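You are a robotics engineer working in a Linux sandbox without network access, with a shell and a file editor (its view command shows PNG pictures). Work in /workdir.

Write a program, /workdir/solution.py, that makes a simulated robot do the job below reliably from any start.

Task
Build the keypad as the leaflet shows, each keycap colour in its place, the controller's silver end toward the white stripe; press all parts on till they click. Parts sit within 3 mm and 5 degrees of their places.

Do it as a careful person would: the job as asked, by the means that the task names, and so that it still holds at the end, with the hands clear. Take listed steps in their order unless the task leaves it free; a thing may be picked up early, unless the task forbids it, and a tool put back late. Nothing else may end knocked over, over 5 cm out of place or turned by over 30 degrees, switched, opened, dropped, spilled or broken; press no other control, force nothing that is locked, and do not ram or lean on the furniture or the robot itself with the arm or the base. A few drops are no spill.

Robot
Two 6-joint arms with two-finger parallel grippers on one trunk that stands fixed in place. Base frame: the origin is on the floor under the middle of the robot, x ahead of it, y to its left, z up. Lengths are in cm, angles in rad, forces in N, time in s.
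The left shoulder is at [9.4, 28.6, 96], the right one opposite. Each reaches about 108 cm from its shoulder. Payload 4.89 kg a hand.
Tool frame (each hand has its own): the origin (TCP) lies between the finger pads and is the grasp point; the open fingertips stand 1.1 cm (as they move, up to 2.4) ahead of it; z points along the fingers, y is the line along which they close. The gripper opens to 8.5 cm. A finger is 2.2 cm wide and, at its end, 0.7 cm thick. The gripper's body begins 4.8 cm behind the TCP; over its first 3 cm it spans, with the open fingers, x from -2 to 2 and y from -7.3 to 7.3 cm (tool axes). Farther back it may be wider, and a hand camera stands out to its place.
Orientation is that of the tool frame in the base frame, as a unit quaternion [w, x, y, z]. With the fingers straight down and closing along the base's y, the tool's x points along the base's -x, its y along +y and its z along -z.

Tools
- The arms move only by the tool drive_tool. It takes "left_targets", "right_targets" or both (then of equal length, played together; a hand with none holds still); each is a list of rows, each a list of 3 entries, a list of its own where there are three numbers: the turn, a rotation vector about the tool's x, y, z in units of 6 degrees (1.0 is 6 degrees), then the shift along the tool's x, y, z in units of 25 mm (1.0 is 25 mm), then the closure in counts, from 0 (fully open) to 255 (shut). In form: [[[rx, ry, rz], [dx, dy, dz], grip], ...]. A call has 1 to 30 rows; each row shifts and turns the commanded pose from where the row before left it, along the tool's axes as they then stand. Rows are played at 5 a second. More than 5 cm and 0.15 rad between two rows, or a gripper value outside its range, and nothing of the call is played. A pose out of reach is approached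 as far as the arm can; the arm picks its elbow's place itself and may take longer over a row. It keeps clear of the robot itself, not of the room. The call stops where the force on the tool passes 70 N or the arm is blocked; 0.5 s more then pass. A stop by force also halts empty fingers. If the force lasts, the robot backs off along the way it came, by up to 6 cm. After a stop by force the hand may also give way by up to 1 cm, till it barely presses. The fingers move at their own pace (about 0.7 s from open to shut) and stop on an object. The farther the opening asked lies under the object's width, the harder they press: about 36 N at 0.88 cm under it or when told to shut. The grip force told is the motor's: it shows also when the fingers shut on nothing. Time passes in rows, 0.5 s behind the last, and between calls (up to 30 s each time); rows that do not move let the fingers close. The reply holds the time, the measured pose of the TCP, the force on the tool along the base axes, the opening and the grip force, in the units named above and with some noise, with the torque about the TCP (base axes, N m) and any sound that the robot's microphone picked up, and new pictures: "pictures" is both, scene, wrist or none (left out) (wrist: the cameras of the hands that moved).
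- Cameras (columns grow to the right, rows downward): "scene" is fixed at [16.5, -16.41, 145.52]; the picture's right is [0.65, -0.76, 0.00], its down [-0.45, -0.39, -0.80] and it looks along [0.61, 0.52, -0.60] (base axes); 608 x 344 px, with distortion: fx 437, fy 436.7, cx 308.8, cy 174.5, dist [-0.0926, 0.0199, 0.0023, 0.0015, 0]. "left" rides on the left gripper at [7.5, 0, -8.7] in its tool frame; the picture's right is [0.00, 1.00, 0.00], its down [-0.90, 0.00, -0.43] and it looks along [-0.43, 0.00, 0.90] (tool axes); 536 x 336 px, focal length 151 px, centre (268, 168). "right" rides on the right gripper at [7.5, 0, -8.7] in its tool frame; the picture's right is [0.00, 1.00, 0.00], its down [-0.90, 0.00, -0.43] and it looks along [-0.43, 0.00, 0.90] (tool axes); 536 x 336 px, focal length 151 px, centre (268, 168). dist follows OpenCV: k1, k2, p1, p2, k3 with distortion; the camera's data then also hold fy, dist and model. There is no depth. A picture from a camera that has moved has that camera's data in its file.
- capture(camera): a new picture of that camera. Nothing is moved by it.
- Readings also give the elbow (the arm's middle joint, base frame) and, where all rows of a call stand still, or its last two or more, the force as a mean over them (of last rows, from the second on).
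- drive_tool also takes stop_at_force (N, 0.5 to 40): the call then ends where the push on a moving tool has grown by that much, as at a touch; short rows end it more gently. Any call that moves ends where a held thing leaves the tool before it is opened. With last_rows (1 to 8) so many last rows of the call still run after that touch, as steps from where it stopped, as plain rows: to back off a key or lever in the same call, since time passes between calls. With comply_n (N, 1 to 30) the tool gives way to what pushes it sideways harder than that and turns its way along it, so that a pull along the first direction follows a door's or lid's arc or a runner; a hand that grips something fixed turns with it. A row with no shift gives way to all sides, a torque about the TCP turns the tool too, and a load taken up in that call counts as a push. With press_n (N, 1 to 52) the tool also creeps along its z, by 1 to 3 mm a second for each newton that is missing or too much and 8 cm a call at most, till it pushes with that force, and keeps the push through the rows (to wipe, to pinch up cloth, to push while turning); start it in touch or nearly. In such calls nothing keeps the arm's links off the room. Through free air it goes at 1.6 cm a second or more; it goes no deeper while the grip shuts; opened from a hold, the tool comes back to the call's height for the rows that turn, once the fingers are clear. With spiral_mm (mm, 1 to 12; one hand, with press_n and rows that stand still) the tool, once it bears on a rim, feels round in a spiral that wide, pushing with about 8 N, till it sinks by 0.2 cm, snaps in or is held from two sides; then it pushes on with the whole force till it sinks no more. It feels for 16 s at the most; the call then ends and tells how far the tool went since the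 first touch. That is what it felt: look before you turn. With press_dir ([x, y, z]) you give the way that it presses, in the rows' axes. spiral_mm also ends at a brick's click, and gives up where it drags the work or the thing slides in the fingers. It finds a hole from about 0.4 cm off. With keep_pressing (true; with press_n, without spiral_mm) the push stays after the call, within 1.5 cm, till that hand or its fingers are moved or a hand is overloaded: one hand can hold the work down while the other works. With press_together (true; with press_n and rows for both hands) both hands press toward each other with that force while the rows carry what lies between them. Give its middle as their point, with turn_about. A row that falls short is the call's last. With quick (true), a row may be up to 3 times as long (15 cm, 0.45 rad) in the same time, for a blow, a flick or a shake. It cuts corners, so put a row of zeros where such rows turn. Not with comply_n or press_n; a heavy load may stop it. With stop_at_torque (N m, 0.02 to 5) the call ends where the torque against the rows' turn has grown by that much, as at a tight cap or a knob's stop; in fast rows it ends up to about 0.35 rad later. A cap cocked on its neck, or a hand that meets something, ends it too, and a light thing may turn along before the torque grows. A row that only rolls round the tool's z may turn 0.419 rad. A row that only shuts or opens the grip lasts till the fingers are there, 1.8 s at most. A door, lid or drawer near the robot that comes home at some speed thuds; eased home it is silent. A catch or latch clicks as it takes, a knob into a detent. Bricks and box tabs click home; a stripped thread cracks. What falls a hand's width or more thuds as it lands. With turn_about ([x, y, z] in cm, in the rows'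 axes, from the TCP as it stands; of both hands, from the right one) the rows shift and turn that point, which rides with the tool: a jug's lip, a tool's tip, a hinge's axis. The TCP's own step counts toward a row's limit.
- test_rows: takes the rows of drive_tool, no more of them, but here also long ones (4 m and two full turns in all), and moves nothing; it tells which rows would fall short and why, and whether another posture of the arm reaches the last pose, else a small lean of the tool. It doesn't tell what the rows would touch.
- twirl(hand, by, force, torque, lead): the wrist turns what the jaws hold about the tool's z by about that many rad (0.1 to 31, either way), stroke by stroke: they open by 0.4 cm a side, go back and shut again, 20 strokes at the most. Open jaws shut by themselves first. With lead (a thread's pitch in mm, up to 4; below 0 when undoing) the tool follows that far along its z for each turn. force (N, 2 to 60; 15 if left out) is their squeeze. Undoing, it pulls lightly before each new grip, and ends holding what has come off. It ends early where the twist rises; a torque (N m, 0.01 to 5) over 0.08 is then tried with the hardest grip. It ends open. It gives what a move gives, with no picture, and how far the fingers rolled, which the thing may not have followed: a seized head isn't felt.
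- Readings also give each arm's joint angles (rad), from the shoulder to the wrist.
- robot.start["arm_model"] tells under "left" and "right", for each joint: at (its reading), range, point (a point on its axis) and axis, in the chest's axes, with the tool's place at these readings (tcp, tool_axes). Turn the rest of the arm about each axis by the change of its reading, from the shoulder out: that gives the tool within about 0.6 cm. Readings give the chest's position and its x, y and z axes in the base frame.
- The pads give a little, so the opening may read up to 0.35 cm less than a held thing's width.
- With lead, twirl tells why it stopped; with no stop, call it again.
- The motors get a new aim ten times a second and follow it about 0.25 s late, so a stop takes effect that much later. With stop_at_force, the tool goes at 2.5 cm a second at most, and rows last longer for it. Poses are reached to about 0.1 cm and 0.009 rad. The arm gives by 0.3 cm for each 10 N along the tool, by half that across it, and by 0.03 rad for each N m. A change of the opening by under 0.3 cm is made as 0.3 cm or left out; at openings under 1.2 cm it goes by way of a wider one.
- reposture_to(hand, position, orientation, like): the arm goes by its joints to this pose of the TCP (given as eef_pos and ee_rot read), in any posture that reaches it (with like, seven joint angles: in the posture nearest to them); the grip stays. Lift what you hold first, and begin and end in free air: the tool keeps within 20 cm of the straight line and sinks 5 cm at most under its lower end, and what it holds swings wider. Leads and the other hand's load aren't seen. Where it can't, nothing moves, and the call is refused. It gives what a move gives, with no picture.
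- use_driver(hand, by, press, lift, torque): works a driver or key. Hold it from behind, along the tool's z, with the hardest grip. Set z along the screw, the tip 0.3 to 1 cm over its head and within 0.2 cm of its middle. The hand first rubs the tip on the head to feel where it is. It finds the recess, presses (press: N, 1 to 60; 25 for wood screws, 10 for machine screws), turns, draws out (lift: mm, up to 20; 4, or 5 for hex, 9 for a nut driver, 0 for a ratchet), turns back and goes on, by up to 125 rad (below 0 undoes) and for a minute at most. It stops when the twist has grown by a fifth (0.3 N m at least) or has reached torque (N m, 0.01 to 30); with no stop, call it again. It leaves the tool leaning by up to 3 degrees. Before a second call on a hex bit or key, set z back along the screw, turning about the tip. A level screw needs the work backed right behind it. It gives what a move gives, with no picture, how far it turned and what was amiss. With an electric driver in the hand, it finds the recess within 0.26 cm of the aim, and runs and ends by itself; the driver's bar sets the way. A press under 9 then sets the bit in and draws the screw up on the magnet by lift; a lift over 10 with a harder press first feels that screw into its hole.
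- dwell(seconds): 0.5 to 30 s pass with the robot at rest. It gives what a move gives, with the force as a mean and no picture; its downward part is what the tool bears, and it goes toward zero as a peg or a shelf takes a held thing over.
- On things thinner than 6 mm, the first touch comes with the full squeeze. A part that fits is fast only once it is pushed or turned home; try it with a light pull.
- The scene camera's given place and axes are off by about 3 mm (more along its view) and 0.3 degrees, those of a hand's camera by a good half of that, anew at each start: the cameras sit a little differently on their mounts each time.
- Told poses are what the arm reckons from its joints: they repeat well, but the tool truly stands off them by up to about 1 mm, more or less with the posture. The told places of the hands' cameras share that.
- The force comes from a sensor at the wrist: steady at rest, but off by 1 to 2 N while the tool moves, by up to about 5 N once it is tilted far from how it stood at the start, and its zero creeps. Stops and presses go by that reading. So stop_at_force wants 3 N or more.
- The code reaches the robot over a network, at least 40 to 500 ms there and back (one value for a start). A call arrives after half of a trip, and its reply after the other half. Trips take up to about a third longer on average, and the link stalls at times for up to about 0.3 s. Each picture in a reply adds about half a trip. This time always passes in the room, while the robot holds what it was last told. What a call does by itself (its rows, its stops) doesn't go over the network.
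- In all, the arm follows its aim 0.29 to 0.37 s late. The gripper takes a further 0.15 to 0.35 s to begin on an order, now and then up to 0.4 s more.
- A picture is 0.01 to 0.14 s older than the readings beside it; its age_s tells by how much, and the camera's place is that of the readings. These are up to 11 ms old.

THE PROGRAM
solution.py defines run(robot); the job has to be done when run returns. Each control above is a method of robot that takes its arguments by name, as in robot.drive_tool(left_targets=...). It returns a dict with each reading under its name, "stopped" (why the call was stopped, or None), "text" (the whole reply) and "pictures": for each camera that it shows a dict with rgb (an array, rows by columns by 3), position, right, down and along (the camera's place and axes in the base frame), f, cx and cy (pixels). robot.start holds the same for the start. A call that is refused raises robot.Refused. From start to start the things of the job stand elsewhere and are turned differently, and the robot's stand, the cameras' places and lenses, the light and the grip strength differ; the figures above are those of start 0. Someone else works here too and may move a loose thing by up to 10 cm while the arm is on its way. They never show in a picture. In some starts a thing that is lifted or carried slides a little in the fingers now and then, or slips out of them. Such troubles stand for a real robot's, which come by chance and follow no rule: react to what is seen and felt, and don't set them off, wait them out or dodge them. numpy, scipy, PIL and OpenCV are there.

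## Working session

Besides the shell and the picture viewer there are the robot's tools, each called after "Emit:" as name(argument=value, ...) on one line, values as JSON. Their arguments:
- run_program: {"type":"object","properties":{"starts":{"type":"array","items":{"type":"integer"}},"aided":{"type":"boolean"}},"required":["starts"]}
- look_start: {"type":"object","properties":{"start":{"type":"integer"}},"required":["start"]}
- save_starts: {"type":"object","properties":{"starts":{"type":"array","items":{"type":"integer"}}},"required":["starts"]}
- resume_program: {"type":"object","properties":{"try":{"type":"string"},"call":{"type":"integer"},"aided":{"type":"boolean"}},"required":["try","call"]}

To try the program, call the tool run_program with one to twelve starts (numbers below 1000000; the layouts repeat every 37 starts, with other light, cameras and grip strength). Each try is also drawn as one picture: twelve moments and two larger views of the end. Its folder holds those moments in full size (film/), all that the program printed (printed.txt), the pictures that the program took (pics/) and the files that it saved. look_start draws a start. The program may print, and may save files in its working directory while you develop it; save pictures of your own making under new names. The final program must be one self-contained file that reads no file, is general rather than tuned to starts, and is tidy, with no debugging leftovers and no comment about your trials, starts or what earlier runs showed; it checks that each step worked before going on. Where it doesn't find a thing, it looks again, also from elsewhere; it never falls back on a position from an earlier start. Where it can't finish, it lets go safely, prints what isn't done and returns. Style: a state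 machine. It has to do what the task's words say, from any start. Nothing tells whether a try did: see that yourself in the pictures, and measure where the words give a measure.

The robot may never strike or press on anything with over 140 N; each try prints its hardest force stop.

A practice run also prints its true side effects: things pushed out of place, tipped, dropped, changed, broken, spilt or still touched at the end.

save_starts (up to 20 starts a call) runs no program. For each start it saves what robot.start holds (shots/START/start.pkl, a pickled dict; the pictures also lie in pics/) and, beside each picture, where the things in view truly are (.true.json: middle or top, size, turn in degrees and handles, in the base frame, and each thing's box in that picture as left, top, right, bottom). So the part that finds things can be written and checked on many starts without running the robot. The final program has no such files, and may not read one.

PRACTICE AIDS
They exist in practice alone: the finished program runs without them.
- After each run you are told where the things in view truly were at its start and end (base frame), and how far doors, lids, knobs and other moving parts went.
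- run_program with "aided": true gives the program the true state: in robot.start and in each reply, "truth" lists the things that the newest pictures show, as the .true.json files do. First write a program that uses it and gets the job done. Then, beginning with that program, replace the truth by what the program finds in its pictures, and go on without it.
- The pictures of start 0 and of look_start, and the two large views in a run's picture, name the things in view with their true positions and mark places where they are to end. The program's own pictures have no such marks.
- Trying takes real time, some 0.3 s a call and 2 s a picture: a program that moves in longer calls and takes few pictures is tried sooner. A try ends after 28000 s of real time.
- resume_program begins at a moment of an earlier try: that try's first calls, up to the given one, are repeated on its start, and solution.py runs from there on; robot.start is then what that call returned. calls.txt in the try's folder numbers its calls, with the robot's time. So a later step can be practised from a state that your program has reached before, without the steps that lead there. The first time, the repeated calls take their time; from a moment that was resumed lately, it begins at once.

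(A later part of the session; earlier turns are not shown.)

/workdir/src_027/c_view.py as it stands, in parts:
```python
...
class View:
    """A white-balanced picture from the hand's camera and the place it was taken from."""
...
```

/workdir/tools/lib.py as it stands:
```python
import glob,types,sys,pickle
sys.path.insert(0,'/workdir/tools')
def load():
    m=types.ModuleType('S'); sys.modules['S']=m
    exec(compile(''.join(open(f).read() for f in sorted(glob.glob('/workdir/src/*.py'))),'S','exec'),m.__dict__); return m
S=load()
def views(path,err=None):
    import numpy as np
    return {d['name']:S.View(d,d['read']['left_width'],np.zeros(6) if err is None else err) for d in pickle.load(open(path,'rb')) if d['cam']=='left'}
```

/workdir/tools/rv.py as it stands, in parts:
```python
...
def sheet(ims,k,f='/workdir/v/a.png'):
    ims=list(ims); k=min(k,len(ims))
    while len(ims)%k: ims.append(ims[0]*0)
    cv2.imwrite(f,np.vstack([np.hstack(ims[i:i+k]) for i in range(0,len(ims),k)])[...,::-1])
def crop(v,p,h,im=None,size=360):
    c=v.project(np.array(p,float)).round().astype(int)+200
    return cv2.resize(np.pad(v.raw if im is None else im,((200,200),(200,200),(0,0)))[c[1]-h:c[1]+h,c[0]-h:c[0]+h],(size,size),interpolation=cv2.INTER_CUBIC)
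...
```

Emit:
run_program(starts=[2005,2006,2007,2009,2010,2011,2012,2013,2014,2015,2016,2017])

```text
start 2005: the program ran to its end; ended at 673 s after 401 calls; force stops 0; side effects: none; picture: runs/027_start2005/film.png
truly, at the start (base frame, cm): keypad case middle [87.3, 37.3, 75.7], turned -87.0 degrees; controller board middle [89.8, 55.6, 74.6], turned -120.0 degrees; keypad screen middle [88.9, 20.3, 75.0], turned 117.0 degrees; key switch middle [94.1, 56.7, 74.9], turned -110.0 degrees; red keycap middle [74.9, 38.2, 74.6], turned 105.0 degrees; key switch middle [96.4, 62.4, 74.9], turned 123.0 degrees; orange keycap middle [69.0, 10.7, 74.6], turned -100.0 degrees; key switch middle [96.7, 48.7, 74.9], turned -94.0 degrees; yellow keycap middle [69.1, 32.7, 74.6], turned -130.0 degrees; key switch middle [71.5, 58.1, 74.9], turned 112.0 degrees; green keycap middle [97.3, 33.8, 74.6], turned -42.0 degrees; key switch middle [70.5, 64.9, 74.9], turned -123.0 degrees; white keycap middle [68.9, 45.0, 74.6], turned 133.0 degrees; key switch middle [75.6, 43.1, 74.9], turned -27.0 degrees; pink keycap middle [79.0, 23.2, 74.6], turned 119.0 degrees; key switch middle [96.1, 39.6, 74.9], turned -82.0 degrees
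truly, at the end (base frame, cm): keypad case middle [87.4, 37.1, 75.7], turned -87.0 degrees; keypad screen middle [87.4, 37.1, 77.0], turned 93.0 degrees; red keycap middle [91.0, 40.6, 77.3], turned -177.0 degrees; orange keycap middle [91.1, 38.5, 77.3], turned -178.0 degrees; yellow keycap middle [91.2, 36.3, 77.3], turned -176.0 degrees; green keycap middle [91.3, 34.1, 77.3], turned -176.0 degrees; white keycap middle [83.4, 40.2, 77.3], turned -177.0 degrees; pink keycap middle [83.5, 38.0, 77.3], turned -177.0 degrees; purple keycap middle [83.6, 35.8, 77.3], turned 4.0 degrees; blue keycap middle [83.8, 33.6, 77.3], turned -177.0 degrees; brass knob middle [87.6, 32.2, 77.1], turned 170.0 degrees; brass knob middle [87.1, 42.0, 77.1], turned -72.0 degrees; switch holder middle [79.5, 53.8, 74.7], turned -90.0 degrees; teal kit box left front ear middle [72.4, -34.7, 74.1], turned to -0.0 degrees (shut 90.0, open 0.0); teal kit box left side middle [72.4, -23.9, 74.1], turned to 0.0 degrees (shut 90.0, open 0.0); teal kit box left back ear middle [72.4, -13.2, 74.1], turned to 0.0 degrees (shut 90.0, open 0.0)
truly, parts that move: teal kit box left front ear turns from 90 (shut) to 0 (open) degrees: -0 at the start, -0 to -0 on the way, -0 at the end; teal kit box left side turns from 90 (shut) to 0 (open) degrees: 0 at the start, 0 to 0 on the way, 0 at the end; teal kit box left back ear turns from 90 (shut) to 0 (open) degrees: 0 at the start, 0 to 0 on the way, 0 at the end
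The keypad is built.

start 2006: the program ran to its end; ended at 789 s after 388 calls; force stops 0; side effects: none; picture: runs/027_start2006/film.png
truly, at the start (base frame, cm): keypad case middle [75.8, 38.9, 75.7], turned -178.0 degrees; controller board middle [93.0, 37.7, 74.6], turned -118.0 degrees; keypad screen middle [85.3, 60.2, 75.0], turned 173.0 degrees; key switch middle [82.2, 54.2, 74.9], turned 12.0 degrees; red keycap middle [90.4, 26.7, 74.6], turned -102.0 degrees; key switch middle [67.5, 28.2, 74.9], turned 49.0 degrees; orange keycap middle [68.9, 23.7, 74.6], turned -104.0 degrees; key switch middle [82.8, 28.7, 74.9], turned -123.0 degrees; yellow keycap middle [91.0, 21.6, 74.6], turned 134.0 degrees; key switch middle [65.7, 37.5, 74.9], turned -96.0 degrees; green keycap middle [77.0, 27.4, 74.6], turned 40.0 degrees; key switch middle [64.4, 64.4, 74.9], turned -150.0 degrees; white keycap middle [92.4, 10.5, 74.6], turned -112.0 degrees; key switch middle [95.9, 62.6, 74.9], turned 101.0 degrees; pink keycap middle [92.5, 43.6, 74.6], turned 82.0 degrees; key switch middle [95.6, 57.8, 74.9], turned -85.0 degrees
truly, at the end (base frame, cm): keypad case middle [75.9, 38.7, 75.7], turned -178.0 degrees; keypad screen middle [75.9, 38.7, 77.0], turned -178.0 degrees; red keycap middle [79.3, 35.0, 77.3], turned -88.0 degrees; orange keycap middle [77.1, 34.9, 77.3], turned -88.0 degrees; yellow keycap middle [74.9, 34.8, 77.3], turned 92.0 degrees; green keycap middle [72.7, 34.7, 77.3], turned 3.0 degrees; white keycap middle [79.0, 42.6, 77.3], turned -178.0 degrees; pink keycap middle [76.8, 42.5, 77.3], turned 93.0 degrees; purple keycap middle [74.6, 42.4, 77.3], turned 2.0 degrees; blue keycap middle [72.4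, 42.3, 77.3], turned 2.0 degrees; brass knob middle [71.0, 38.5, 77.1], turned -66.0 degrees; brass knob middle [80.8, 38.9, 77.1], turned 114.0 degrees; switch holder middle [74.5, 53.8, 74.7], turned -90.0 degrees; teal kit box left front ear middle [67.4, -34.7, 74.1], turned to -0.0 degrees (shut 90.0, open 0.0); teal kit box left side middle [67.4, -23.9, 74.1], turned to 0.0 degrees (shut 90.0, open 0.0); teal kit box left back ear middle [67.4, -13.2, 74.1], turned to 0.0 degrees (shut 90.0, open 0.0)
truly, parts that move: teal kit box left front ear turns from 90 (shut) to 0 (open) degrees: -0 at the start, -0 to -0 on the way, -0 at the end; teal kit box left side turns from 90 (shut) to 0 (open) degrees: 0 at the start, 0 to 0 on the way, 0 at the end; teal kit box left back ear turns from 90 (shut) to 0 (open) degrees: 0 at the start, 0 to 0 on the way, 0 at the end
The keypad is built.

start 2007: the program ran to its end; ended at 783 s after 445 calls; force stops 0; side effects: none; picture: runs/027_start2007/film.png
truly, at the start (base frame, cm): keypad case middle [79.1, 35.8, 75.7], turned -95.0 degrees; controller board middle [87.3, 50.3, 74.6], turned -94.0 degrees; keypad screen middle [94.9, 44.5, 75.0], turned -82.0 degrees; key switch middle [68.3, 34.4, 74.9], turned 141.0 degrees; red keycap middle [84.7, 18.8, 74.6], turned -38.0 degrees; key switch middle [67.3, 59.4, 74.9], turned -89.0 degrees; orange keycap middle [91.4, 19.7, 74.6], turned 20.0 degrees; key switch middle [64.4, 54.2, 74.9], turned -169.0 degrees; yellow keycap middle [81.3, 45.9, 74.6], turned -107.0 degrees; key switch middle [69.9, 65.7, 74.9], turned -118.0 degrees; green keycap middle [64.2, 43.6, 74.6], turned -33.0 degrees; key switch middle [65.2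, 67.7, 74.9], turned 128.0 degrees; white keycap middle [71.7, 19.2, 74.6], turned -95.0 degrees; key switch middle [65.6, 49.7, 74.9], turned 168.0 degrees; pink keycap middle [88.5, 38.4, 74.6], turned 156.0 degrees; key switch middle [73.1, 23.5, 74.9], turned -130.0 degrees
truly, at the end (base frame, cm): keypad case middle [79.1, 35.7, 75.7], turned -95.0 degrees; keypad screen middle [79.1, 35.7, 77.0], turned -95.0 degrees; red keycap middle [83.2, 38.7, 77.3], turned -95.0 degrees; orange keycap middle [83.0, 36.5, 77.3], turned 86.0 degrees; yellow keycap middle [82.8, 34.3, 77.3], turned 175.0 degrees; green keycap middle [82.6, 32.1, 77.3], turned -94.0 degrees; white keycap middle [75.6, 39.4, 77.3], turned -4.0 degrees; pink keycap middle [75.4, 37.2, 77.3], turned 85.0 degrees; purple keycap middle [75.2, 35.0, 77.3], turned 86.0 degrees; blue keycap middle [75.1, 32.8, 77.3], turned 175.0 degrees; brass knob middle [78.7, 30.9, 77.1], turned -115.0 degrees; brass knob middle [79.5, 40.6, 77.1], turned 18.0 degrees; switch holder middle [74.5, 53.7, 74.7], turned -90.0 degrees; teal kit box left front ear middle [67.4, -34.7, 74.1], turned to -0.0 degrees (shut 90.0, open 0.0); teal kit box left side middle [67.4, -23.9, 74.1], turned to 0.0 degrees (shut 90.0, open 0.0); teal kit box front wall middle [79.5, -35.0, 74.1], turned to -0.0 degrees (shut 90.0, open 0.0)
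truly, parts that move: teal kit box left front ear turns from 90 (shut) to 0 (open) degrees: -0 at the start, -0 to -0 on the way, -0 at the end; teal kit box left side turns from 90 (shut) to 0 (open) degrees: 0 at the start, 0 to 0 on the way, 0 at the end; teal kit box front wall turns from 90 (shut) to 0 (open) degrees: -0 at the start, -0 to -0 on the way, -0 at the end
CARRY: the switch slipped
CARRY: the purple keycap slipped
The keypad is built.

start 2009: the program ran to its end; ended at 703 s after 387 calls; force stops 0; side effects: none; picture: runs/027_start2009/film.png
truly, at the start (base frame, cm): keypad case middle [79.5, 36.2, 75.7], turned -90.0 degrees; controller board middle [65.6, 19.1, 74.6], turned 5.0 degrees; keypad screen middle [90.0, 38.7, 75.0], turned -117.0 degrees; key switch middle [68.8, 43.9, 74.9], turned -175.0 degrees; red keycap middle [69.8, 29.3, 74.6], turned -159.0 degrees; key switch middle [95.5, 38.1, 74.9], turned -119.0 degrees; orange keycap middle [93.2, 17.5, 74.6], turned -112.0 degrees; key switch middle [84.4, 55.8, 74.9], turned -68.0 degrees; yellow keycap middle [94.1, 21.8, 74.6], turned -152.0 degrees; key switch middle [83.9, 19.8, 74.9], turned 48.0 degrees; green keycap middle [93.3, 27.2, 74.6], turned 1.0 degrees; key switch middle [67.6, 48.0, 74.9], turned -13.0 degrees; white keycap middle [66.9, 53.1, 74.6], turned 45.0 degrees; key switch middle [74.1, 23.1, 74.9], turned 133.0 degrees; pink keycap middle [88.9, 20.6, 74.6], turned 66.0 degrees; key switch middle [67.5, 38.3, 74.9], turned -56.0 degrees
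truly, at the end (base frame, cm): keypad case middle [79.6, 36.1, 75.7], turned -91.0 degrees; keypad screen middle [79.6, 36.1, 77.0], turned -91.0 degrees; red keycap middle [83.5, 39.3, 77.3], turned -91.0 degrees; orange keycap middle [83.4, 37.1, 77.3], turned -91.0 degrees; yellow keycap middle [83.4, 34.9, 77.3], turned -92.0 degrees; green keycap middle [83.3, 32.7, 77.3], turned 89.0 degrees; white keycap middle [75.9, 39.4, 77.3], turned -1.0 degrees; pink keycap middle [75.8, 37.2, 77.3], turned -1.0 degrees; purple keycap middle [75.8, 35.0, 77.3], turned 179.0 degrees; blue keycap middle [75.7, 32.8, 77.3], turned 89.0 degrees; brass knob middle [79.7, 41.0, 77.1], turned 111.0 degrees; brass knob middle [79.5, 31.2, 77.1], turned 157.0 degrees; switch holder middle [74.5, 53.7, 74.7], turned -90.0 degrees; teal kit box left front ear middle [67.4, -34.7, 74.1], turned to -0.0 degrees (shut 90.0, open 0.0); teal kit box left side middle [67.4, -23.9, 74.1], turned to 0.0 degrees (shut 90.0, open 0.0); teal kit box left back ear middle [67.4, -13.2, 74.1], turned to 0.0 degrees (shut 90.0, open 0.0)
truly, parts that move: teal kit box left front ear turns from 90 (shut) to 0 (open) degrees: -0 at the start, -0 to -0 on the way, -0 at the end; teal kit box left side turns from 90 (shut) to 0 (open) degrees: 0 at the start, 0 to 0 on the way, 0 at the end; teal kit box left back ear turns from 90 (shut) to 0 (open) degrees: 0 at the start, 0 to 0 on the way, 0 at the end
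PUSH_HOME: the knob at (-4.9, +0.0) is not home
The keypad is built.

start 2010: the program ran to its end; ended at 686 s after 357 calls; force stops 0; side effects: none; picture: runs/027_start2010/film.png
truly, at the start (base frame, cm): keypad case middle [80.0, 41.4, 75.7], turned -92.0 degrees; controller board middle [63.6, 56.3, 74.6], turned 97.0 degrees; keypad screen middle [90.8, 56.5, 75.0], turned 148.0 degrees; key switch middle [88.7, 46.5, 74.9], turned 89.0 degrees; red keycap middle [68.7, 38.6, 74.6], turned 46.0 degrees; key switch middle [83.4, 69.2, 74.9], turned 81.0 degrees; orange keycap middle [95.0, 33.8, 74.6], turned 57.0 degrees; key switch middle [90.8, 39.6, 74.9], turned 165.0 degrees; yellow keycap middle [93.1, 27.4, 74.6], turned 73.0 degrees; key switch middle [93.4, 62.0, 74.9], turned 19.0 degrees; green keycap middle [76.5, 27.0, 74.6], turned 49.0 degrees; key switch middle [84.0, 65.1, 74.9], turned -129.0 degrees; white keycap middle [68.6, 48.1, 74.6], turned -94.0 degrees; key switch middle [85.4, 60.8, 74.9], turned -1.0 degrees; pink keycap middle [72.1, 18.3, 74.6], turned 5.0 degrees; key switch middle [85.3, 53.4, 74.9], turned 19.0 degrees
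truly, at the end (base frame, cm): keypad case middle [80.0, 41.1, 75.7], turned -92.0 degrees; keypad screen middle [80.0, 41.1, 77.0], turned 88.0 degrees; red keycap middle [83.9, 44.3, 77.3], turned -2.0 degrees; orange keycap middle [83.8, 42.1, 77.3], turned -2.0 degrees; yellow keycap middle [83.8, 39.9, 77.3], turned -1.0 degrees; green keycap middle [83.7, 37.7, 77.3], turned -2.0 degrees; white keycap middle [76.3, 44.6, 77.3], turned -2.0 degrees; pink keycap middle [76.2, 42.4, 77.3], turned 88.0 degrees; purple keycap middle [76.2, 40.2, 77.3], turned -92.0 degrees; blue keycap middle [76.1, 38.0, 77.3], turned 88.0 degrees; brass knob middle [79.8, 36.2, 77.1], turned 72.0 degrees; brass knob middle [80.2, 46.0, 77.1], turned -71.0 degrees; switch holder middle [74.5, 58.8, 74.7], turned -90.0 degrees; teal kit box left front ear middle [67.4, -29.7, 74.1], turned to -0.0 degrees (shut 90.0, open 0.0); teal kit box left side middle [67.4, -18.9, 74.1], turned to 0.0 degrees (shut 90.0, open 0.0); mini board middle [68.5, -47.2, 74.8], turned -87.0 degrees
truly, parts that move: teal kit box left front ear turns from 90 (shut) to 0 (open) degrees: -0 at the start, -0 to -0 on the way, -0 at the end; teal kit box left side turns from 90 (shut) to 0 (open) degrees: 0 at the start, 0 to 0 on the way, 0 at the end
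The keypad is built.

start 2011: the program ran to its end; ended at 651 s after 373 calls; force stops 0; side effects: none; picture: runs/027_start2011/film.png
truly, at the start (base frame, cm): keypad case middle [80.5, 33.8, 75.7], turned -93.0 degrees; controller board middle [63.0, 47.8, 74.6], turned -106.0 degrees; keypad screen middle [64.1, 34.0, 75.0], turned -112.0 degrees; key switch middle [86.7, 62.1, 74.9], turned 128.0 degrees; red keycap middle [90.7, 12.3, 74.6], turned -157.0 degrees; key switch middle [96.0, 25.9, 74.9], turned -58.0 degrees; orange keycap middle [67.0, 41.1, 74.6], turned -144.0 degrees; key switch middle [93.6, 57.3, 74.9], turned -73.0 degrees; yellow keycap middle [88.8, 21.1, 74.6], turned -41.0 degrees; key switch middle [72.2, 63.2, 74.9], turned 107.0 degrees; green keycap middle [71.4, 40.5, 74.6], turned 56.0 degrees; key switch middle [81.7, 51.1, 74.9], turned -62.0 degrees; white keycap middle [83.7, 44.4, 74.6], turned -24.0 degrees; key switch middle [95.6, 48.7, 74.9], turned 77.0 degrees; pink keycap middle [89.6, 36.4, 74.6], turned 85.0 degrees; key switch middle [68.1, 71.2, 74.9], turned 22.0 degrees
truly, at the end (base frame, cm): keypad case middle [80.6, 33.7, 75.7], turned -93.0 degrees; keypad screen middle [80.6, 33.7, 77.0], turned -94.0 degrees; red keycap middle [84.6, 36.8, 77.3], turned -93.0 degrees; orange keycap middle [84.5, 34.6, 77.3], turned -94.0 degrees; yellow keycap middle [84.3, 32.4, 77.3], turned -94.0 degrees; green keycap middle [84.2, 30.2, 77.3], turned -3.0 degrees; white keycap middle [77.0, 37.3, 77.3], turned -94.0 degrees; pink keycap middle [76.9, 35.1, 77.3], turned 176.0 degrees; purple keycap middle [76.7, 32.9, 77.3], turned -3.0 degrees; blue keycap middle [76.6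, 30.7, 77.3], turned 177.0 degrees; brass knob middle [80.9, 38.6, 77.1], turned -66.0 degrees; brass knob middle [80.3, 28.9, 77.1], turned -28.0 degrees; switch holder middle [74.5, 53.7, 74.7], turned -90.0 degrees; teal kit box left front ear middle [67.4, -34.7, 74.1], turned to -0.0 degrees (shut 90.0, open 0.0); teal kit box left side middle [67.4, -23.9, 74.1], turned to 0.0 degrees (shut 90.0, open 0.0); teal kit box left back ear middle [67.4, -13.2, 74.1], turned to 0.0 degrees (shut 90.0, open 0.0)
truly, parts that move: teal kit box left front ear turns from 90 (shut) to 0 (open) degrees: -0 at the start, -0 to -0 on the way, -0 at the end; teal kit box left side turns from 90 (shut) to 0 (open) degrees: 0 at the start, 0 to 0 on the way, 0 at the end; teal kit box left back ear turns from 90 (shut) to 0 (open) degrees: 0 at the start, 0 to 0 on the way, 0 at the end
The keypad is built.

start 2012: the program ran to its end; ended at 695 s after 403 calls; force stops 0; side effects: none; picture: runs/027_start2012/film.png
truly, at the start (base frame, cm): keypad case middle [70.8, 36.1, 75.7], turned 105.0 degrees; controller board middle [64.7, 47.2, 74.6], turned 12.0 degrees; keypad screen middle [85.6, 53.0, 75.0], turned -49.0 degrees; key switch middle [62.4, 58.3, 74.9], turned -106.0 degrees; red keycap middle [89.1, 32.0, 74.6], turned -154.0 degrees; key switch middle [85.2, 29.0, 74.9], turned -115.0 degrees; orange keycap middle [83.5, 37.2, 74.6], turned -177.0 degrees; key switch middle [68.2, 52.0, 74.9], turned -132.0 degrees; yellow keycap middle [82.8, 45.9, 74.6], turned -167.0 degrees; key switch middle [66.2, 61.3, 74.9], turned -174.0 degrees; green keycap middle [88.4, 18.6, 74.6], turned 165.0 degrees; key switch middle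 [91.6, 39.7, 74.9], turned -64.0 degrees; white keycap middle [64.8, 12.5, 74.6], turned 155.0 degrees; key switch middle [85.8, 41.5, 74.9], turned 37.0 degrees; pink keycap middle [93.6, 34.1, 74.6], turned -149.0 degrees; key switch middle [82.0, 69.6, 74.9], turned 160.0 degrees
truly, at the end (base frame, cm): keypad case middle [66.6, 27.3, 75.7], turned 101.0 degrees; keypad screen middle [66.6, 27.3, 77.0], turned -79.0 degrees; red keycap middle [63.5, 23.4, 77.3], turned -80.0 degrees; orange keycap middle [63.1, 25.5, 77.3], turned 101.0 degrees; yellow keycap middle [62.7, 27.7, 77.3], turned 101.0 degrees; green keycap middle [62.3, 29.9, 77.3], turned 101.0 degrees; white keycap middle [71.0, 24.8, 77.3], turned 100.0 degrees; key switch middle [63.5, 23.4, 76.1], turned 101.0 degrees; pink keycap middle [70.6, 27.0, 77.3], turned -79.0 degrees; purple keycap middle [70.2, 29.1, 77.3], turned -79.0 degrees; blue keycap middle [69.7, 31.3, 77.3], turned -170.0 degrees; brass knob middle [65.7, 32.2, 77.1], turned 82.0 degrees; brass knob middle [67.6, 22.5, 77.1], turned 119.0 degrees; switch holder middle [74.5, 53.7, 74.7], turned -90.0 degrees; teal kit box left front ear middle [67.4, -34.7, 74.1], turned to -0.0 degrees (shut 90.0, open 0.0); teal kit box left side middle [67.4, -23.9, 74.1], turned to 0.0 degrees (shut 90.0, open 0.0)
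truly, parts that move: teal kit box left front ear turns from 90 (shut) to 0 (open) degrees: -0 at the start, -0 to -0 on the way, -0 at the end; teal kit box left side turns from 90 (shut) to 0 (open) degrees: 0 at the start, 0 to 0 on the way, 0 at the end
CALIBRATE: the views of the case disagree
The keypad is built.

start 2013: the program ran to its end; ended at 900 s after 449 calls; force stops 0; side effects: none; picture: runs/027_start2013/film.png
truly, at the start (base frame, cm): keypad case middle [90.1, 35.3, 75.7], turned -108.0 degrees; controller board middle [95.7, 61.9, 74.6], turned -77.0 degrees; keypad screen middle [83.6, 66.9, 75.0], turned 147.0 degrees; key switch middle [69.8, 39.0, 74.9], turned -141.0 degrees; red keycap middle [89.4, 19.3, 74.6], turned 153.0 degrees; key switch middle [77.8, 37.1, 74.9], turned 3.0 degrees; orange keycap middle [74.3, 38.7, 74.6], turned 110.0 degrees; key switch middle [90.2, 60.8, 74.9], turned -171.0 degrees; yellow keycap middle [68.2, 43.9, 74.6], turned -90.0 degrees; key switch middle [72.7, 33.2, 74.9], turned 175.0 degrees; green keycap middle [63.9, 38.6, 74.6], turned 42.0 degrees; key switch middle [93.5, 49.4, 74.9], turned -38.0 degrees; white keycap middle [68.0, 28.1, 74.6], turned 127.0 degrees; key switch middle [84.8, 50.6, 74.9], turned 33.0 degrees; pink keycap middle [80.0, 24.6, 74.6], turned 28.0 degrees; key switch middle [63.2, 31.7, 74.9], turned 36.0 degrees
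truly, at the end (base frame, cm): keypad case middle [90.4, 35.3, 75.7], turned -107.0 degrees; keypad screen middle [90.4, 35.3, 77.0], turned 74.0 degrees; red keycap middle [95.0, 37.3, 77.3], turned -107.0 degrees; orange keycap middle [94.4, 35.2, 77.3], turned 163.0 degrees; yellow keycap middle [93.7, 33.1, 77.3], turned -17.0 degrees; green keycap middle [93.1, 31.0, 77.3], turned 74.0 degrees; white keycap middle [87.7, 39.5, 77.3], turned 163.0 degrees; pink keycap middle [87.1, 37.4, 77.3], turned 73.0 degrees; purple keycap middle [86.4, 35.3, 77.3], turned -107.0 degrees; blue keycap middle [85.8, 33.2, 77.3], turned -107.0 degrees; brass knob middle [91.8, 40.0, 77.1], turned -172.0 degrees; brass knob middle [89.0, 30.6, 77.1], turned -126.0 degrees; switch holder middle [74.5, 53.8, 74.7], turned -90.0 degrees; teal kit box left front ear middle [67.4, -34.7, 74.1], turned to -0.0 degrees (shut 90.0, open 0.0); teal kit box left side middle [67.4, -23.9, 74.1], turned to 0.0 degrees (shut 90.0, open 0.0); mini board middle [68.5, -52.2, 74.8], turned -87.0 degrees
truly, parts that move: teal kit box left front ear turns from 90 (shut) to 0 (open) degrees: -0 at the start, -0 to -0 on the way, -0 at the end; teal kit box left side turns from 90 (shut) to 0 (open) degrees: 0 at the start, 0 to 0 on the way, 0 at the end
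CARRY: the switch slipped
CARRY: the switch slipped
The keypad is built.

start 2014: the program ran to its end; ended at 618 s after 359 calls; force stops 0; side effects: none; picture: runs/027_start2014/film.png
truly, at the start (base frame, cm): keypad case middle [78.6, 32.3, 75.7], turned 91.0 degrees; controller board middle [64.9, 39.5, 74.6], turned -87.0 degrees; keypad screen middle [84.2, 51.2, 75.0], turned -95.0 degrees; key switch middle [79.8, 69.5, 74.9], turned 33.0 degrees; red keycap middle [62.9, 34.6, 74.6], turned 53.0 degrees; key switch middle [98.8, 61.3, 74.9], turned -51.0 degrees; orange keycap middle [88.5, 30.6, 74.6], turned 101.0 degrees; key switch middle [70.5, 34.7, 74.9], turned 10.0 degrees; yellow keycap middle [74.2, 13.8, 74.6], turned 76.0 degrees; key switch middle [79.5, 64.1, 74.9], turned -28.0 degrees; green keycap middle [80.6, 43.6, 74.6], turned 115.0 degrees; key switch middle [71.9, 44.1, 74.9], turned -168.0 degrees; white keycap middle [94.9, 37.1, 74.6], turned -132.0 degrees; key switch middle [68.2, 48.6, 74.9], turned -43.0 degrees; pink keycap middle [89.7, 43.6, 74.6], turned 62.0 degrees; key switch middle [90.3, 34.6, 74.9], turned 41.0 degrees
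truly, at the end (base frame, cm): keypad case middle [78.6, 32.3, 75.7], turned 91.0 degrees; keypad screen middle [78.6, 32.3, 77.0], turned -90.0 degrees; red keycap middle [74.9, 28.9, 77.3], turned 1.0 degrees; orange keycap middle [74.9, 31.1, 77.3], turned -179.0 degrees; yellow keycap middle [74.8, 33.3, 77.3], turned 1.0 degrees; green keycap middle [74.8, 35.5, 77.3], turned -179.0 degrees; white keycap middle [82.5, 29.0, 77.3], turned -180.0 degrees; pink keycap middle [82.5, 31.2, 77.3], turned 1.0 degrees; purple keycap middle [82.4, 33.4, 77.3], turned 90.0 degrees; blue keycap middle [82.4, 35.6, 77.3], turned -180.0 degrees; brass knob middle [78.6, 37.2, 77.1], turned 66.0 degrees; brass knob middle [78.7, 27.4, 77.1], turned -68.0 degrees; switch holder middle [74.5, 53.7, 74.7], turned -90.0 degrees; teal kit box left front ear middle [67.4, -34.7, 74.1], turned to -0.0 degrees (shut 90.0, open 0.0); teal kit box left side middle [67.4, -23.9, 74.1], turned to 0.0 degrees (shut 90.0, open 0.0); teal kit box left back ear middle [67.4, -13.2, 74.1], turned to 0.0 degrees (shut 90.0, open 0.0)
truly, parts that move: teal kit box left front ear turns from 90 (shut) to 0 (open) degrees: -0 at the start, -0 to -0 on the way, -0 at the end; teal kit box left side turns from 90 (shut) to 0 (open) degrees: 0 at the start, 0 to 0 on the way, 0 at the end; teal kit box left back ear turns from 90 (shut) to 0 (open) degrees: 0 at the start, 0 to 0 on the way, 0 at the end
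The keypad is built.

start 2015: the program ran to its end; ended at 805 s after 414 calls; force stops 0; side effects: none; picture: runs/027_start2015/film.png
truly, at the start (base frame, cm): keypad case middle [77.9, 31.7, 75.7], turned -91.0 degrees; controller board middle [73.9, 72.5, 74.6], turned 138.0 degrees; keypad screen middle [86.6, 62.3, 75.0], turned 43.0 degrees; key switch middle [88.5, 54.6, 74.9], turned 131.0 degrees; red keycap middle [86.0, 48.8, 74.6], turned -113.0 degrees; key switch middle [91.7, 25.6, 74.9], turned -25.0 degrees; orange keycap middle [87.2, 17.9, 74.6], turned -138.0 degrees; key switch middle [68.7, 20.6, 74.9], turned 161.0 degrees; yellow keycap middle [63.9, 17.9, 74.6], turned 151.0 degrees; key switch middle [83.8, 68.7, 74.9], turned -2.0 degrees; green keycap middle [66.6, 37.5, 74.6], turned -66.0 degrees; key switch middle [69.0, 43.7, 74.9], turned 37.0 degrees; white keycap middle [81.3, 17.1, 74.6], turned -124.0 degrees; key switch middle [87.8, 27.2, 74.9], turned 104.0 degrees; pink keycap middle [74.6, 13.7, 74.6], turned -10.0 degrees; key switch middle [93.8, 44.3, 74.9], turned -98.0 degrees
truly, at the end (base frame, cm): keypad case middle [77.8, 31.7, 75.7], turned -91.0 degrees; keypad screen middle [77.8, 31.7, 77.0], turned 89.0 degrees; red keycap middle [81.6, 34.9, 77.3], turned 179.0 degrees; orange keycap middle [81.6, 32.7, 77.3], turned -91.0 degrees; yellow keycap middle [81.5, 30.5, 77.3], turned 89.0 degrees; green keycap middle [81.5, 28.3, 77.3], turned -1.0 degrees; white keycap middle [74.0, 35.0, 77.3], turned 179.0 degrees; pink keycap middle [74.0, 32.8, 77.3], turned -91.0 degrees; purple keycap middle [73.9, 30.6, 77.3], turned 179.0 degrees; blue keycap middle [73.9,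 28.4, 77.3], turned 179.0 degrees; brass knob middle [77.7, 26.8, 77.1], turned 21.0 degrees; brass knob middle [77.8, 36.6, 77.1], turned 22.0 degrees; switch holder middle [74.5, 53.8, 74.7], turned -90.0 degrees; teal kit box left front ear middle [67.4, -34.7, 74.1], turned to -0.0 degrees (shut 90.0, open 0.0); teal kit box left side middle [67.4, -23.9, 74.1], turned to 0.0 degrees (shut 90.0, open 0.0); teal kit box left back ear middle [67.4, -13.2, 74.1], turned to 0.0 degrees (shut 90.0, open 0.0)
truly, parts that move: teal kit box left front ear turns from 90 (shut) to 0 (open) degrees: -0 at the start, -0 to -0 on the way, -0 at the end; teal kit box left side turns from 90 (shut) to 0 (open) degrees: 0 at the start, 0 to 0 on the way, 0 at the end; teal kit box left back ear turns from 90 (shut) to 0 (open) degrees: 0 at the start, 0 to 0 on the way, 0 at the end
The keypad is built.

start 2016: the program ran to its end; ended at 984 s after 460 calls; force stops 0; side effects: none; picture: runs/027_start2016/film.png
truly, at the start (base frame, cm): keypad case middle [86.2, 33.9, 75.7], turned 1.0 degrees; controller board middle [83.8, 43.7, 74.6], turned 84.0 degrees; keypad screen middle [89.3, 49.6, 75.0], turned 42.0 degrees; key switch middle [73.4, 70.3, 74.9], turned 139.0 degrees; red keycap middle [71.8, 40.6, 74.6], turned 160.0 degrees; key switch middle [99.3, 55.8, 74.9], turned -133.0 degrees; orange keycap middle [95.8, 25.4, 74.6], turned 108.0 degrees; key switch middle [92.7, 55.6, 74.9], turned -107.0 degrees; yellow keycap middle [68.2, 33.7, 74.6], turned 140.0 degrees; key switch middle [65.8, 38.5, 74.9], turned 53.0 degrees; green keycap middle [74.1, 36.4, 74.6], turned -178.0 degrees; key switch middle [65.0, 57.3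, 74.9], turned 14.0 degrees; white keycap middle [64.9, 22.7, 74.6], turned -85.0 degrees; key switch middle [96.6, 45.3, 74.9], turned -30.0 degrees; pink keycap middle [66.6, 16.8, 74.6], turned -61.0 degrees; key switch middle [88.4, 55.4, 74.9], turned -143.0 degrees
truly, at the end (base frame, cm): keypad case middle [85.4, 33.5, 75.7], turned 2.0 degrees; keypad screen middle [85.4, 33.5, 77.0], turned 2.0 degrees; red keycap middle [82.0, 37.2, 77.3], turned -178.0 degrees; orange keycap middle [84.2, 37.3, 77.3], turned -88.0 degrees; yellow keycap middle [86.4, 37.3, 77.3], turned -178.0 degrees; green keycap middle [88.6, 37.4, 77.3], turned -179.0 degrees; white keycap middle [82.2, 29.6, 77.3], turned -89.0 degrees; pink keycap middle [84.4, 29.7, 77.3], turned -88.0 degrees; purple keycap middle [86.6, 29.7, 77.3], turned -178.0 degrees; blue keycap middle [88.8, 29.8, 77.3], turned -89.0 degrees; brass knob middle [90.3, 33.6, 77.1], turned 25.0 degrees; brass knob middle [80.5, 33.3, 77.1], turned 7.0 degrees; switch holder middle [74.5, 53.8, 74.7], turned -90.0 degrees; teal kit box left front ear middle [67.4, -34.7, 74.1], turned to -0.0 degrees (shut 90.0, open 0.0); teal kit box left side middle [67.4, -23.9, 74.1], turned to 0.0 degrees (shut 90.0, open 0.0); teal kit box left back ear middle [67.4, -13.2, 74.1], turned to 0.0 degrees (shut 90.0, open 0.0)
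truly, parts that move: teal kit box left front ear turns from 90 (shut) to 0 (open) degrees: -0 at the start, -0 to -0 on the way, -0 at the end; teal kit box left side turns from 90 (shut) to 0 (open) degrees: 0 at the start, 0 to 0 on the way, 0 at the end; teal kit box left back ear turns from 90 (shut) to 0 (open) degrees: 0 at the start, 0 to 0 on the way, 0 at the end
GRIP: the switch slipped
CARRY: the switch slipped
The keypad is built.

start 2017: the program ran to its end; ended at 726 s after 371 calls; force stops 0; side effects: none; picture: runs/027_start2017/film.png
truly, at the start (base frame, cm): keypad case middle [78.6, 37.9, 75.7], turned 166.0 degrees; controller board middle [68.2, 19.3, 74.6], turned -44.0 degrees; keypad screen middle [95.1, 44.6, 75.0], turned -43.0 degrees; key switch middle [67.3, 41.9, 74.9], turned -71.0 degrees; red keycap middle [85.2, 16.6, 74.6], turned -44.0 degrees; key switch middle [67.4, 36.5, 74.9], turned 151.0 degrees; orange keycap middle [73.7, 28.0, 74.6], turned 180.0 degrees; key switch middle [83.4, 54.0, 74.9], turned 9.0 degrees; yellow keycap middle [76.8, 19.8, 74.6], turned -122.0 degrees; key switch middle [84.6, 59.6, 74.9], turned 24.0 degrees; green keycap middle [62.3, 47.7, 74.6], turned -127.0 degrees; key switch middle [76.0, 65.0, 74.9], turned -52.0 degrees; white keycap middle [73.1, 15.8, 74.6], turned -150.0 degrees; key switch middle [90.8, 56.6, 74.9], turned 35.0 degrees; pink keycap middle [83.2, 48.9, 74.6], turned -124.0 degrees; key switch middle [66.0, 50.2, 74.9], turned 12.0 degrees
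truly, at the end (base frame, cm): keypad case middle [78.7, 37.8, 75.7], turned 166.0 degrees; keypad screen middle [78.7, 37.8, 77.0], turned -14.0 degrees; red keycap middle [81.0, 33.3, 77.3], turned -13.0 degrees; orange keycap middle [78.8, 33.8, 77.3], turned 166.0 degrees; yellow keycap middle [76.7, 34.4, 77.3], turned -103.0 degrees; green keycap middle [74.5, 34.9, 77.3], turned -104.0 degrees; white keycap middle [82.8, 40.7, 77.3], turned 166.0 degrees; pink keycap middle [80.6, 41.2, 77.3], turned -104.0 degrees; purple keycap middle [78.5, 41.7, 77.3], turned 76.0 degrees; blue keycap middle [76.4, 42.3, 77.3], turned 76.0 degrees; brass knob middle [73.9, 39.0, 77.1], turned -42.0 degrees; brass knob middle [83.4, 36.6, 77.1], turned 177.0 degrees; switch holder middle [74.5, 53.7, 74.7], turned -90.0 degrees; teal kit box left front ear middle [67.4, -34.7, 74.1], turned to -0.0 degrees (shut 90.0, open 0.0); teal kit box left side middle [67.4, -23.9, 74.1], turned to 0.0 degrees (shut 90.0, open 0.0); teal kit box left back ear middle [67.4, -13.2, 74.1], turned to 0.0 degrees (shut 90.0, open 0.0)
truly, parts that move: teal kit box left front ear turns from 90 (shut) to 0 (open) degrees: -0 at the start, -0 to -0 on the way, -0 at the end; teal kit box left side turns from 90 (shut) to 0 (open) degrees: 0 at the start, 0 to 0 on the way, 0 at the end; teal kit box left back ear turns from 90 (shut) to 0 (open) degrees: 0 at the start, 0 to 0 on the way, 0 at the end
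The keypad is built.
```

```bash
cd /workdir
cat tools/ver.py; cd tools; export OMP_NUM_THREADS=1 OPENBLAS_NUM_THREADS=1; python ver.py 027 2005:87.4,37.1,-87 2006:75.9,38.7,-178 2007:79.1,35.7,-95 2009:79.6,36.1,-91 2010:80,41.1,-92 2011:80.6,33.7,-93 2012:66.6,27.3,101 2013:90.4,35.3,-107 2014:78.6,32.3,91 2015:77.8,31.7,-91 2016:85.4,33.5,2 2017:78.7,37.8,166
```

```text
"""ver.py run start:x,y,yaw ... : top view of the case (true end pose; its -x, the stripe, on the left) when the controller shows best"""
from rv import *
ims=[]
for a in sys.argv[2:]:
    s,p=a.split(':'); x,y,yaw=map(float,p.split(',')); case=S.flat_pose(x,y,74,np.radians(yaw)); best=None
    fs=sorted(glob.glob(f'/workdir/runs/{sys.argv[1]}_start{s}/pics/*_left.png'),key=lambda f:int(f.split('/')[-1].split('_')[0]))[-26:]
    xs,ys=np.meshgrid(np.arange(-8,8,.05),-np.arange(-6,6,.05)); g=case(np.stack([xs,ys,0*xs+3.0],-1))
    for f in fs:
        j=json.load(open(f[:-3]+'json')); j['rgb']=raw=np.ascontiguousarray(cv2.imread(f)[...,::-1]); v=S.View(j,3,np.zeros(6)); im=v.sample(raw,g)
        c=im[100:140,125:195].astype(float); d=np.linalg.norm(v.camera.p-case.p); score=((c[...,2]>1.5*c[...,0]+15).mean())/d**2*(im.max(2)>0).mean()**4
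        if best is None or score>best[0]: best=(score,im)
    im=np.ascontiguousarray(best[1]); cv2.putText(im,s,(4,16),0,.55,(255,255,0),1); ims.append(im)
sheet(ims,4)
```

View /workdir/v/a.png

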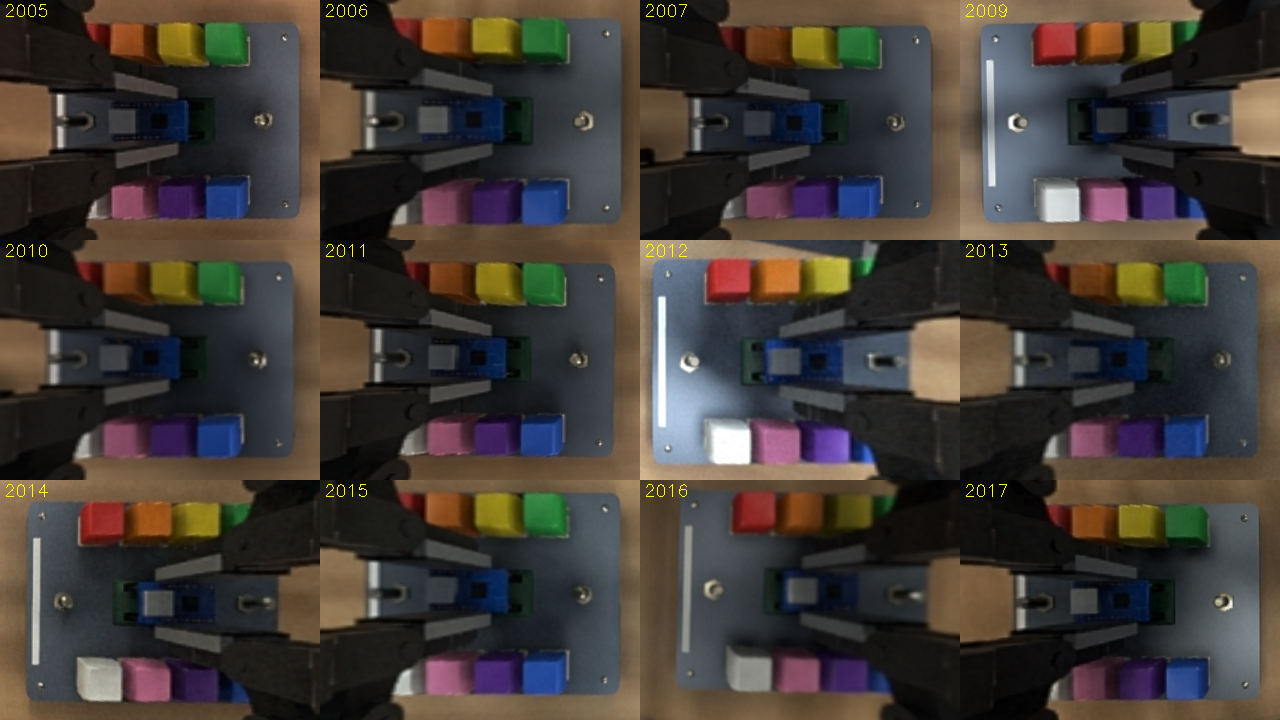

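```bash
cd /workdir/tools; export OMP_NUM_THREADS=1 OPENBLAS_NUM_THREADS=1; tail -62 ../runs/027_start2009/calls.txt | awk '{printf "%s:%s%s ",$1,$2,($4=="capture"?"C":"")}'; echo; python - <<'E'
from rv import *
fs=sorted(glob.glob('/workdir/runs/027_start2009/pics/*_left.png'),key=lambda f:int(f.split('/')[-1].split('_')[0]))[-19:-3]; ims=[]
for f in fs:
    j=json.load(open(f[:-3]+'json')); j['rgb']=raw=np.ascontiguousarray(cv2.imread(f)[...,::-1]); v=S.View(j,3,np.zeros(6)); v.raw=raw
    try: im=np.ascontiguousarray(crop(v,(79.7,41,77),45,size=200))
    except Exception: continue
    cv2.putText(im,f.split('/')[-1][:-9],(4,16),0,.55,(255,255,0),1); ims.append(im)
sheet(ims,6)
E
grep -h -B9 "push_home SETBACK" ../runs/025_start{83,90}/note.txt | cut -c1-165
```

```text
326:583.9 327:584.1C 328:587.2 329:587.4C 330:592.1 331:592.3C 332:594.7 333:594.9C 334:598.8 335:599.0C 336:602.7 337:606.9 338:608.3 339:609.7 340:612.2 341:612.4C 342:616.1 343:619.1 344:620.7 345:622.1 346:623.7 347:627.1 348:627.3C 349:631.0 350:631.3C 351:635.4 352:638.0 353:639.7 354:641.3 355:644.5 356:644.7C 357:646.0 358:646.2C 359:647.5 360:649.9 361:652.2 362:654.5 363:656.1 364:659.5 365:659.7C 366:663.7 367:663.9C 368:667.9 369:670.7 370:672.1 371:673.7 372:677.1 373:677.3C 374:678.6 375:678.8C 376:680.1 377:682.5 378:684.9 379:687.1 380:688.5 381:691.9 382:692.1C 383:694.8 384:695.1C 385:699.2 386:699.4C 387:702.5 
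 550 1100.1 set_down>CHOOSE [78.58 67.01 74.69] tilt 9 yaw -90
 557 1100.1 choose>APPROACH controller at (+0.0, +0.0) [78.58 67.01 74.69] 1.00
 557 1109.0 approach>GRIP [78.69 66.95 74.57] tilt 0 share 0.82 open True raised False ERR [ 0.19  0.05 -0.03] yaw 0 true tilt 0 | direct True yaw 0 lean 0>0 cost 0.
 561 1120.3 grip>CARRY w 1.89 (1.86) f 33.9 hold [-0.01  0.    2.81]
 565 1127.0 carry>INSERT CERR [0.16 0.03] 0.2 foot-seat [-0.02  0.01  0.79] case [79.36 35.93] ERR [ 0.04 -0.16 -0.09] yaw 0 true tilt 0
   [571] press 7 None at [79.45 35.98 79.49] gap 0.46 None  [] F [-1.2, 0.4, 6.6] w 1.89
   [572] press 7 4 at [79.69 36.01 79.06] gap 0.03 None  [' [0.27, 0.05, -0.44]'] F [1.6, 0.2, 5.7] w 1.89
   [573] press 27 None at [79.7  36.02 79.01] gap -0.02 None  [] F [-2.9, -0.2, 27.1] w 1.89
 570 1148.9 insert>PUSH_HOME 
 573 1155.4 push_home SETBACK ['push_home:1689'] w 0.0
--
 765 1880.4 set_down>CHOOSE [84.65 57.86 74.96] tilt 90 yaw -90
 772 1880.4 choose>APPROACH knob at (+4.9, +0.0) [84.65 57.86 74.96] 1.00
 772 1891.6 approach>GRIP [84.99 57.69 74.82] tilt 0 share 0.73 open True raised False  | direct True yaw -3 lean 0>0 cost 0.3 spare 0.0 play 1.2
 776 1901.5 grip>CARRY w 1.73 (2.02) f 31.9 hold [-0.02  0.    2.81]
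 780 1911.1 carry>INSERT CERR [0.02 0.03] 0.2 foot-seat [ 0.02 -0.01  1.37] case [78.92 32.43] 
   [787] press 7 None at [78.86 37.35 80.1 ] gap 1.09 None  [] F [-2.7, -0.7, 8.6] w 1.68
   [788] press 7 4 at [78.91 38.18 79.5 ] gap 0.49 None it sank and bears again,  [' [0.06, 0.85, -0.61]'] F [0.9, 0.2, 1.8] w 1.68
   [789] press 27 None at [78.99 38.29 78.54] gap -0.47 None  [] F [-5.2, 2.5, 27.7] w 1.68
 786 1931.1 insert>PUSH_HOME 
 789 1938.9 push_home SETBACK ['push_home:1689'] w 0.0
--
 844 2079.6 set_down>CHOOSE [84.77 52.83 74.82] tilt 0 yaw 90
 851 2079.6 choose>APPROACH knob at (+4.9, +0.0) [84.77 52.83 74.82] 1.00
 851 2091.3 approach>GRIP [84.8  52.94 74.82] tilt 0 share 0.80 open True raised False  | direct True yaw 1 lean 0>0 cost 0.3 spare 0.0 play 1.2
 855 2101.2 grip>CARRY w 1.99 (2.02) f 32.3 hold [0.01 0.   2.8 ]
 859 2111.1 carry>INSERT CERR [0.07 0.01] -0.0 foot-seat [ 0.05 -0.02  1.4 ] case [78.97 32.21] 
   [866] press 7 None at [78.95 37.07 79.54] gap 0.54 None  [] F [-0.6, 1.6, 7.7] w 1.76
   [867] press 7 4 at [79.7  37.42 79.15] gap 0.15 None  [' [0.76, 0.34, -0.38]'] F [-3.3, -1.9, 7.3] w 1.76
   [868] press 27 None at [79.71 37.42 79.14] gap 0.14 None  [] F [-7.9, -1.6, 26.9] w 1.76
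 865 2134.0 insert>PUSH_HOME 
 868 2142.1 push_home SETBACK ['push_home:1689'] w 0.0
```

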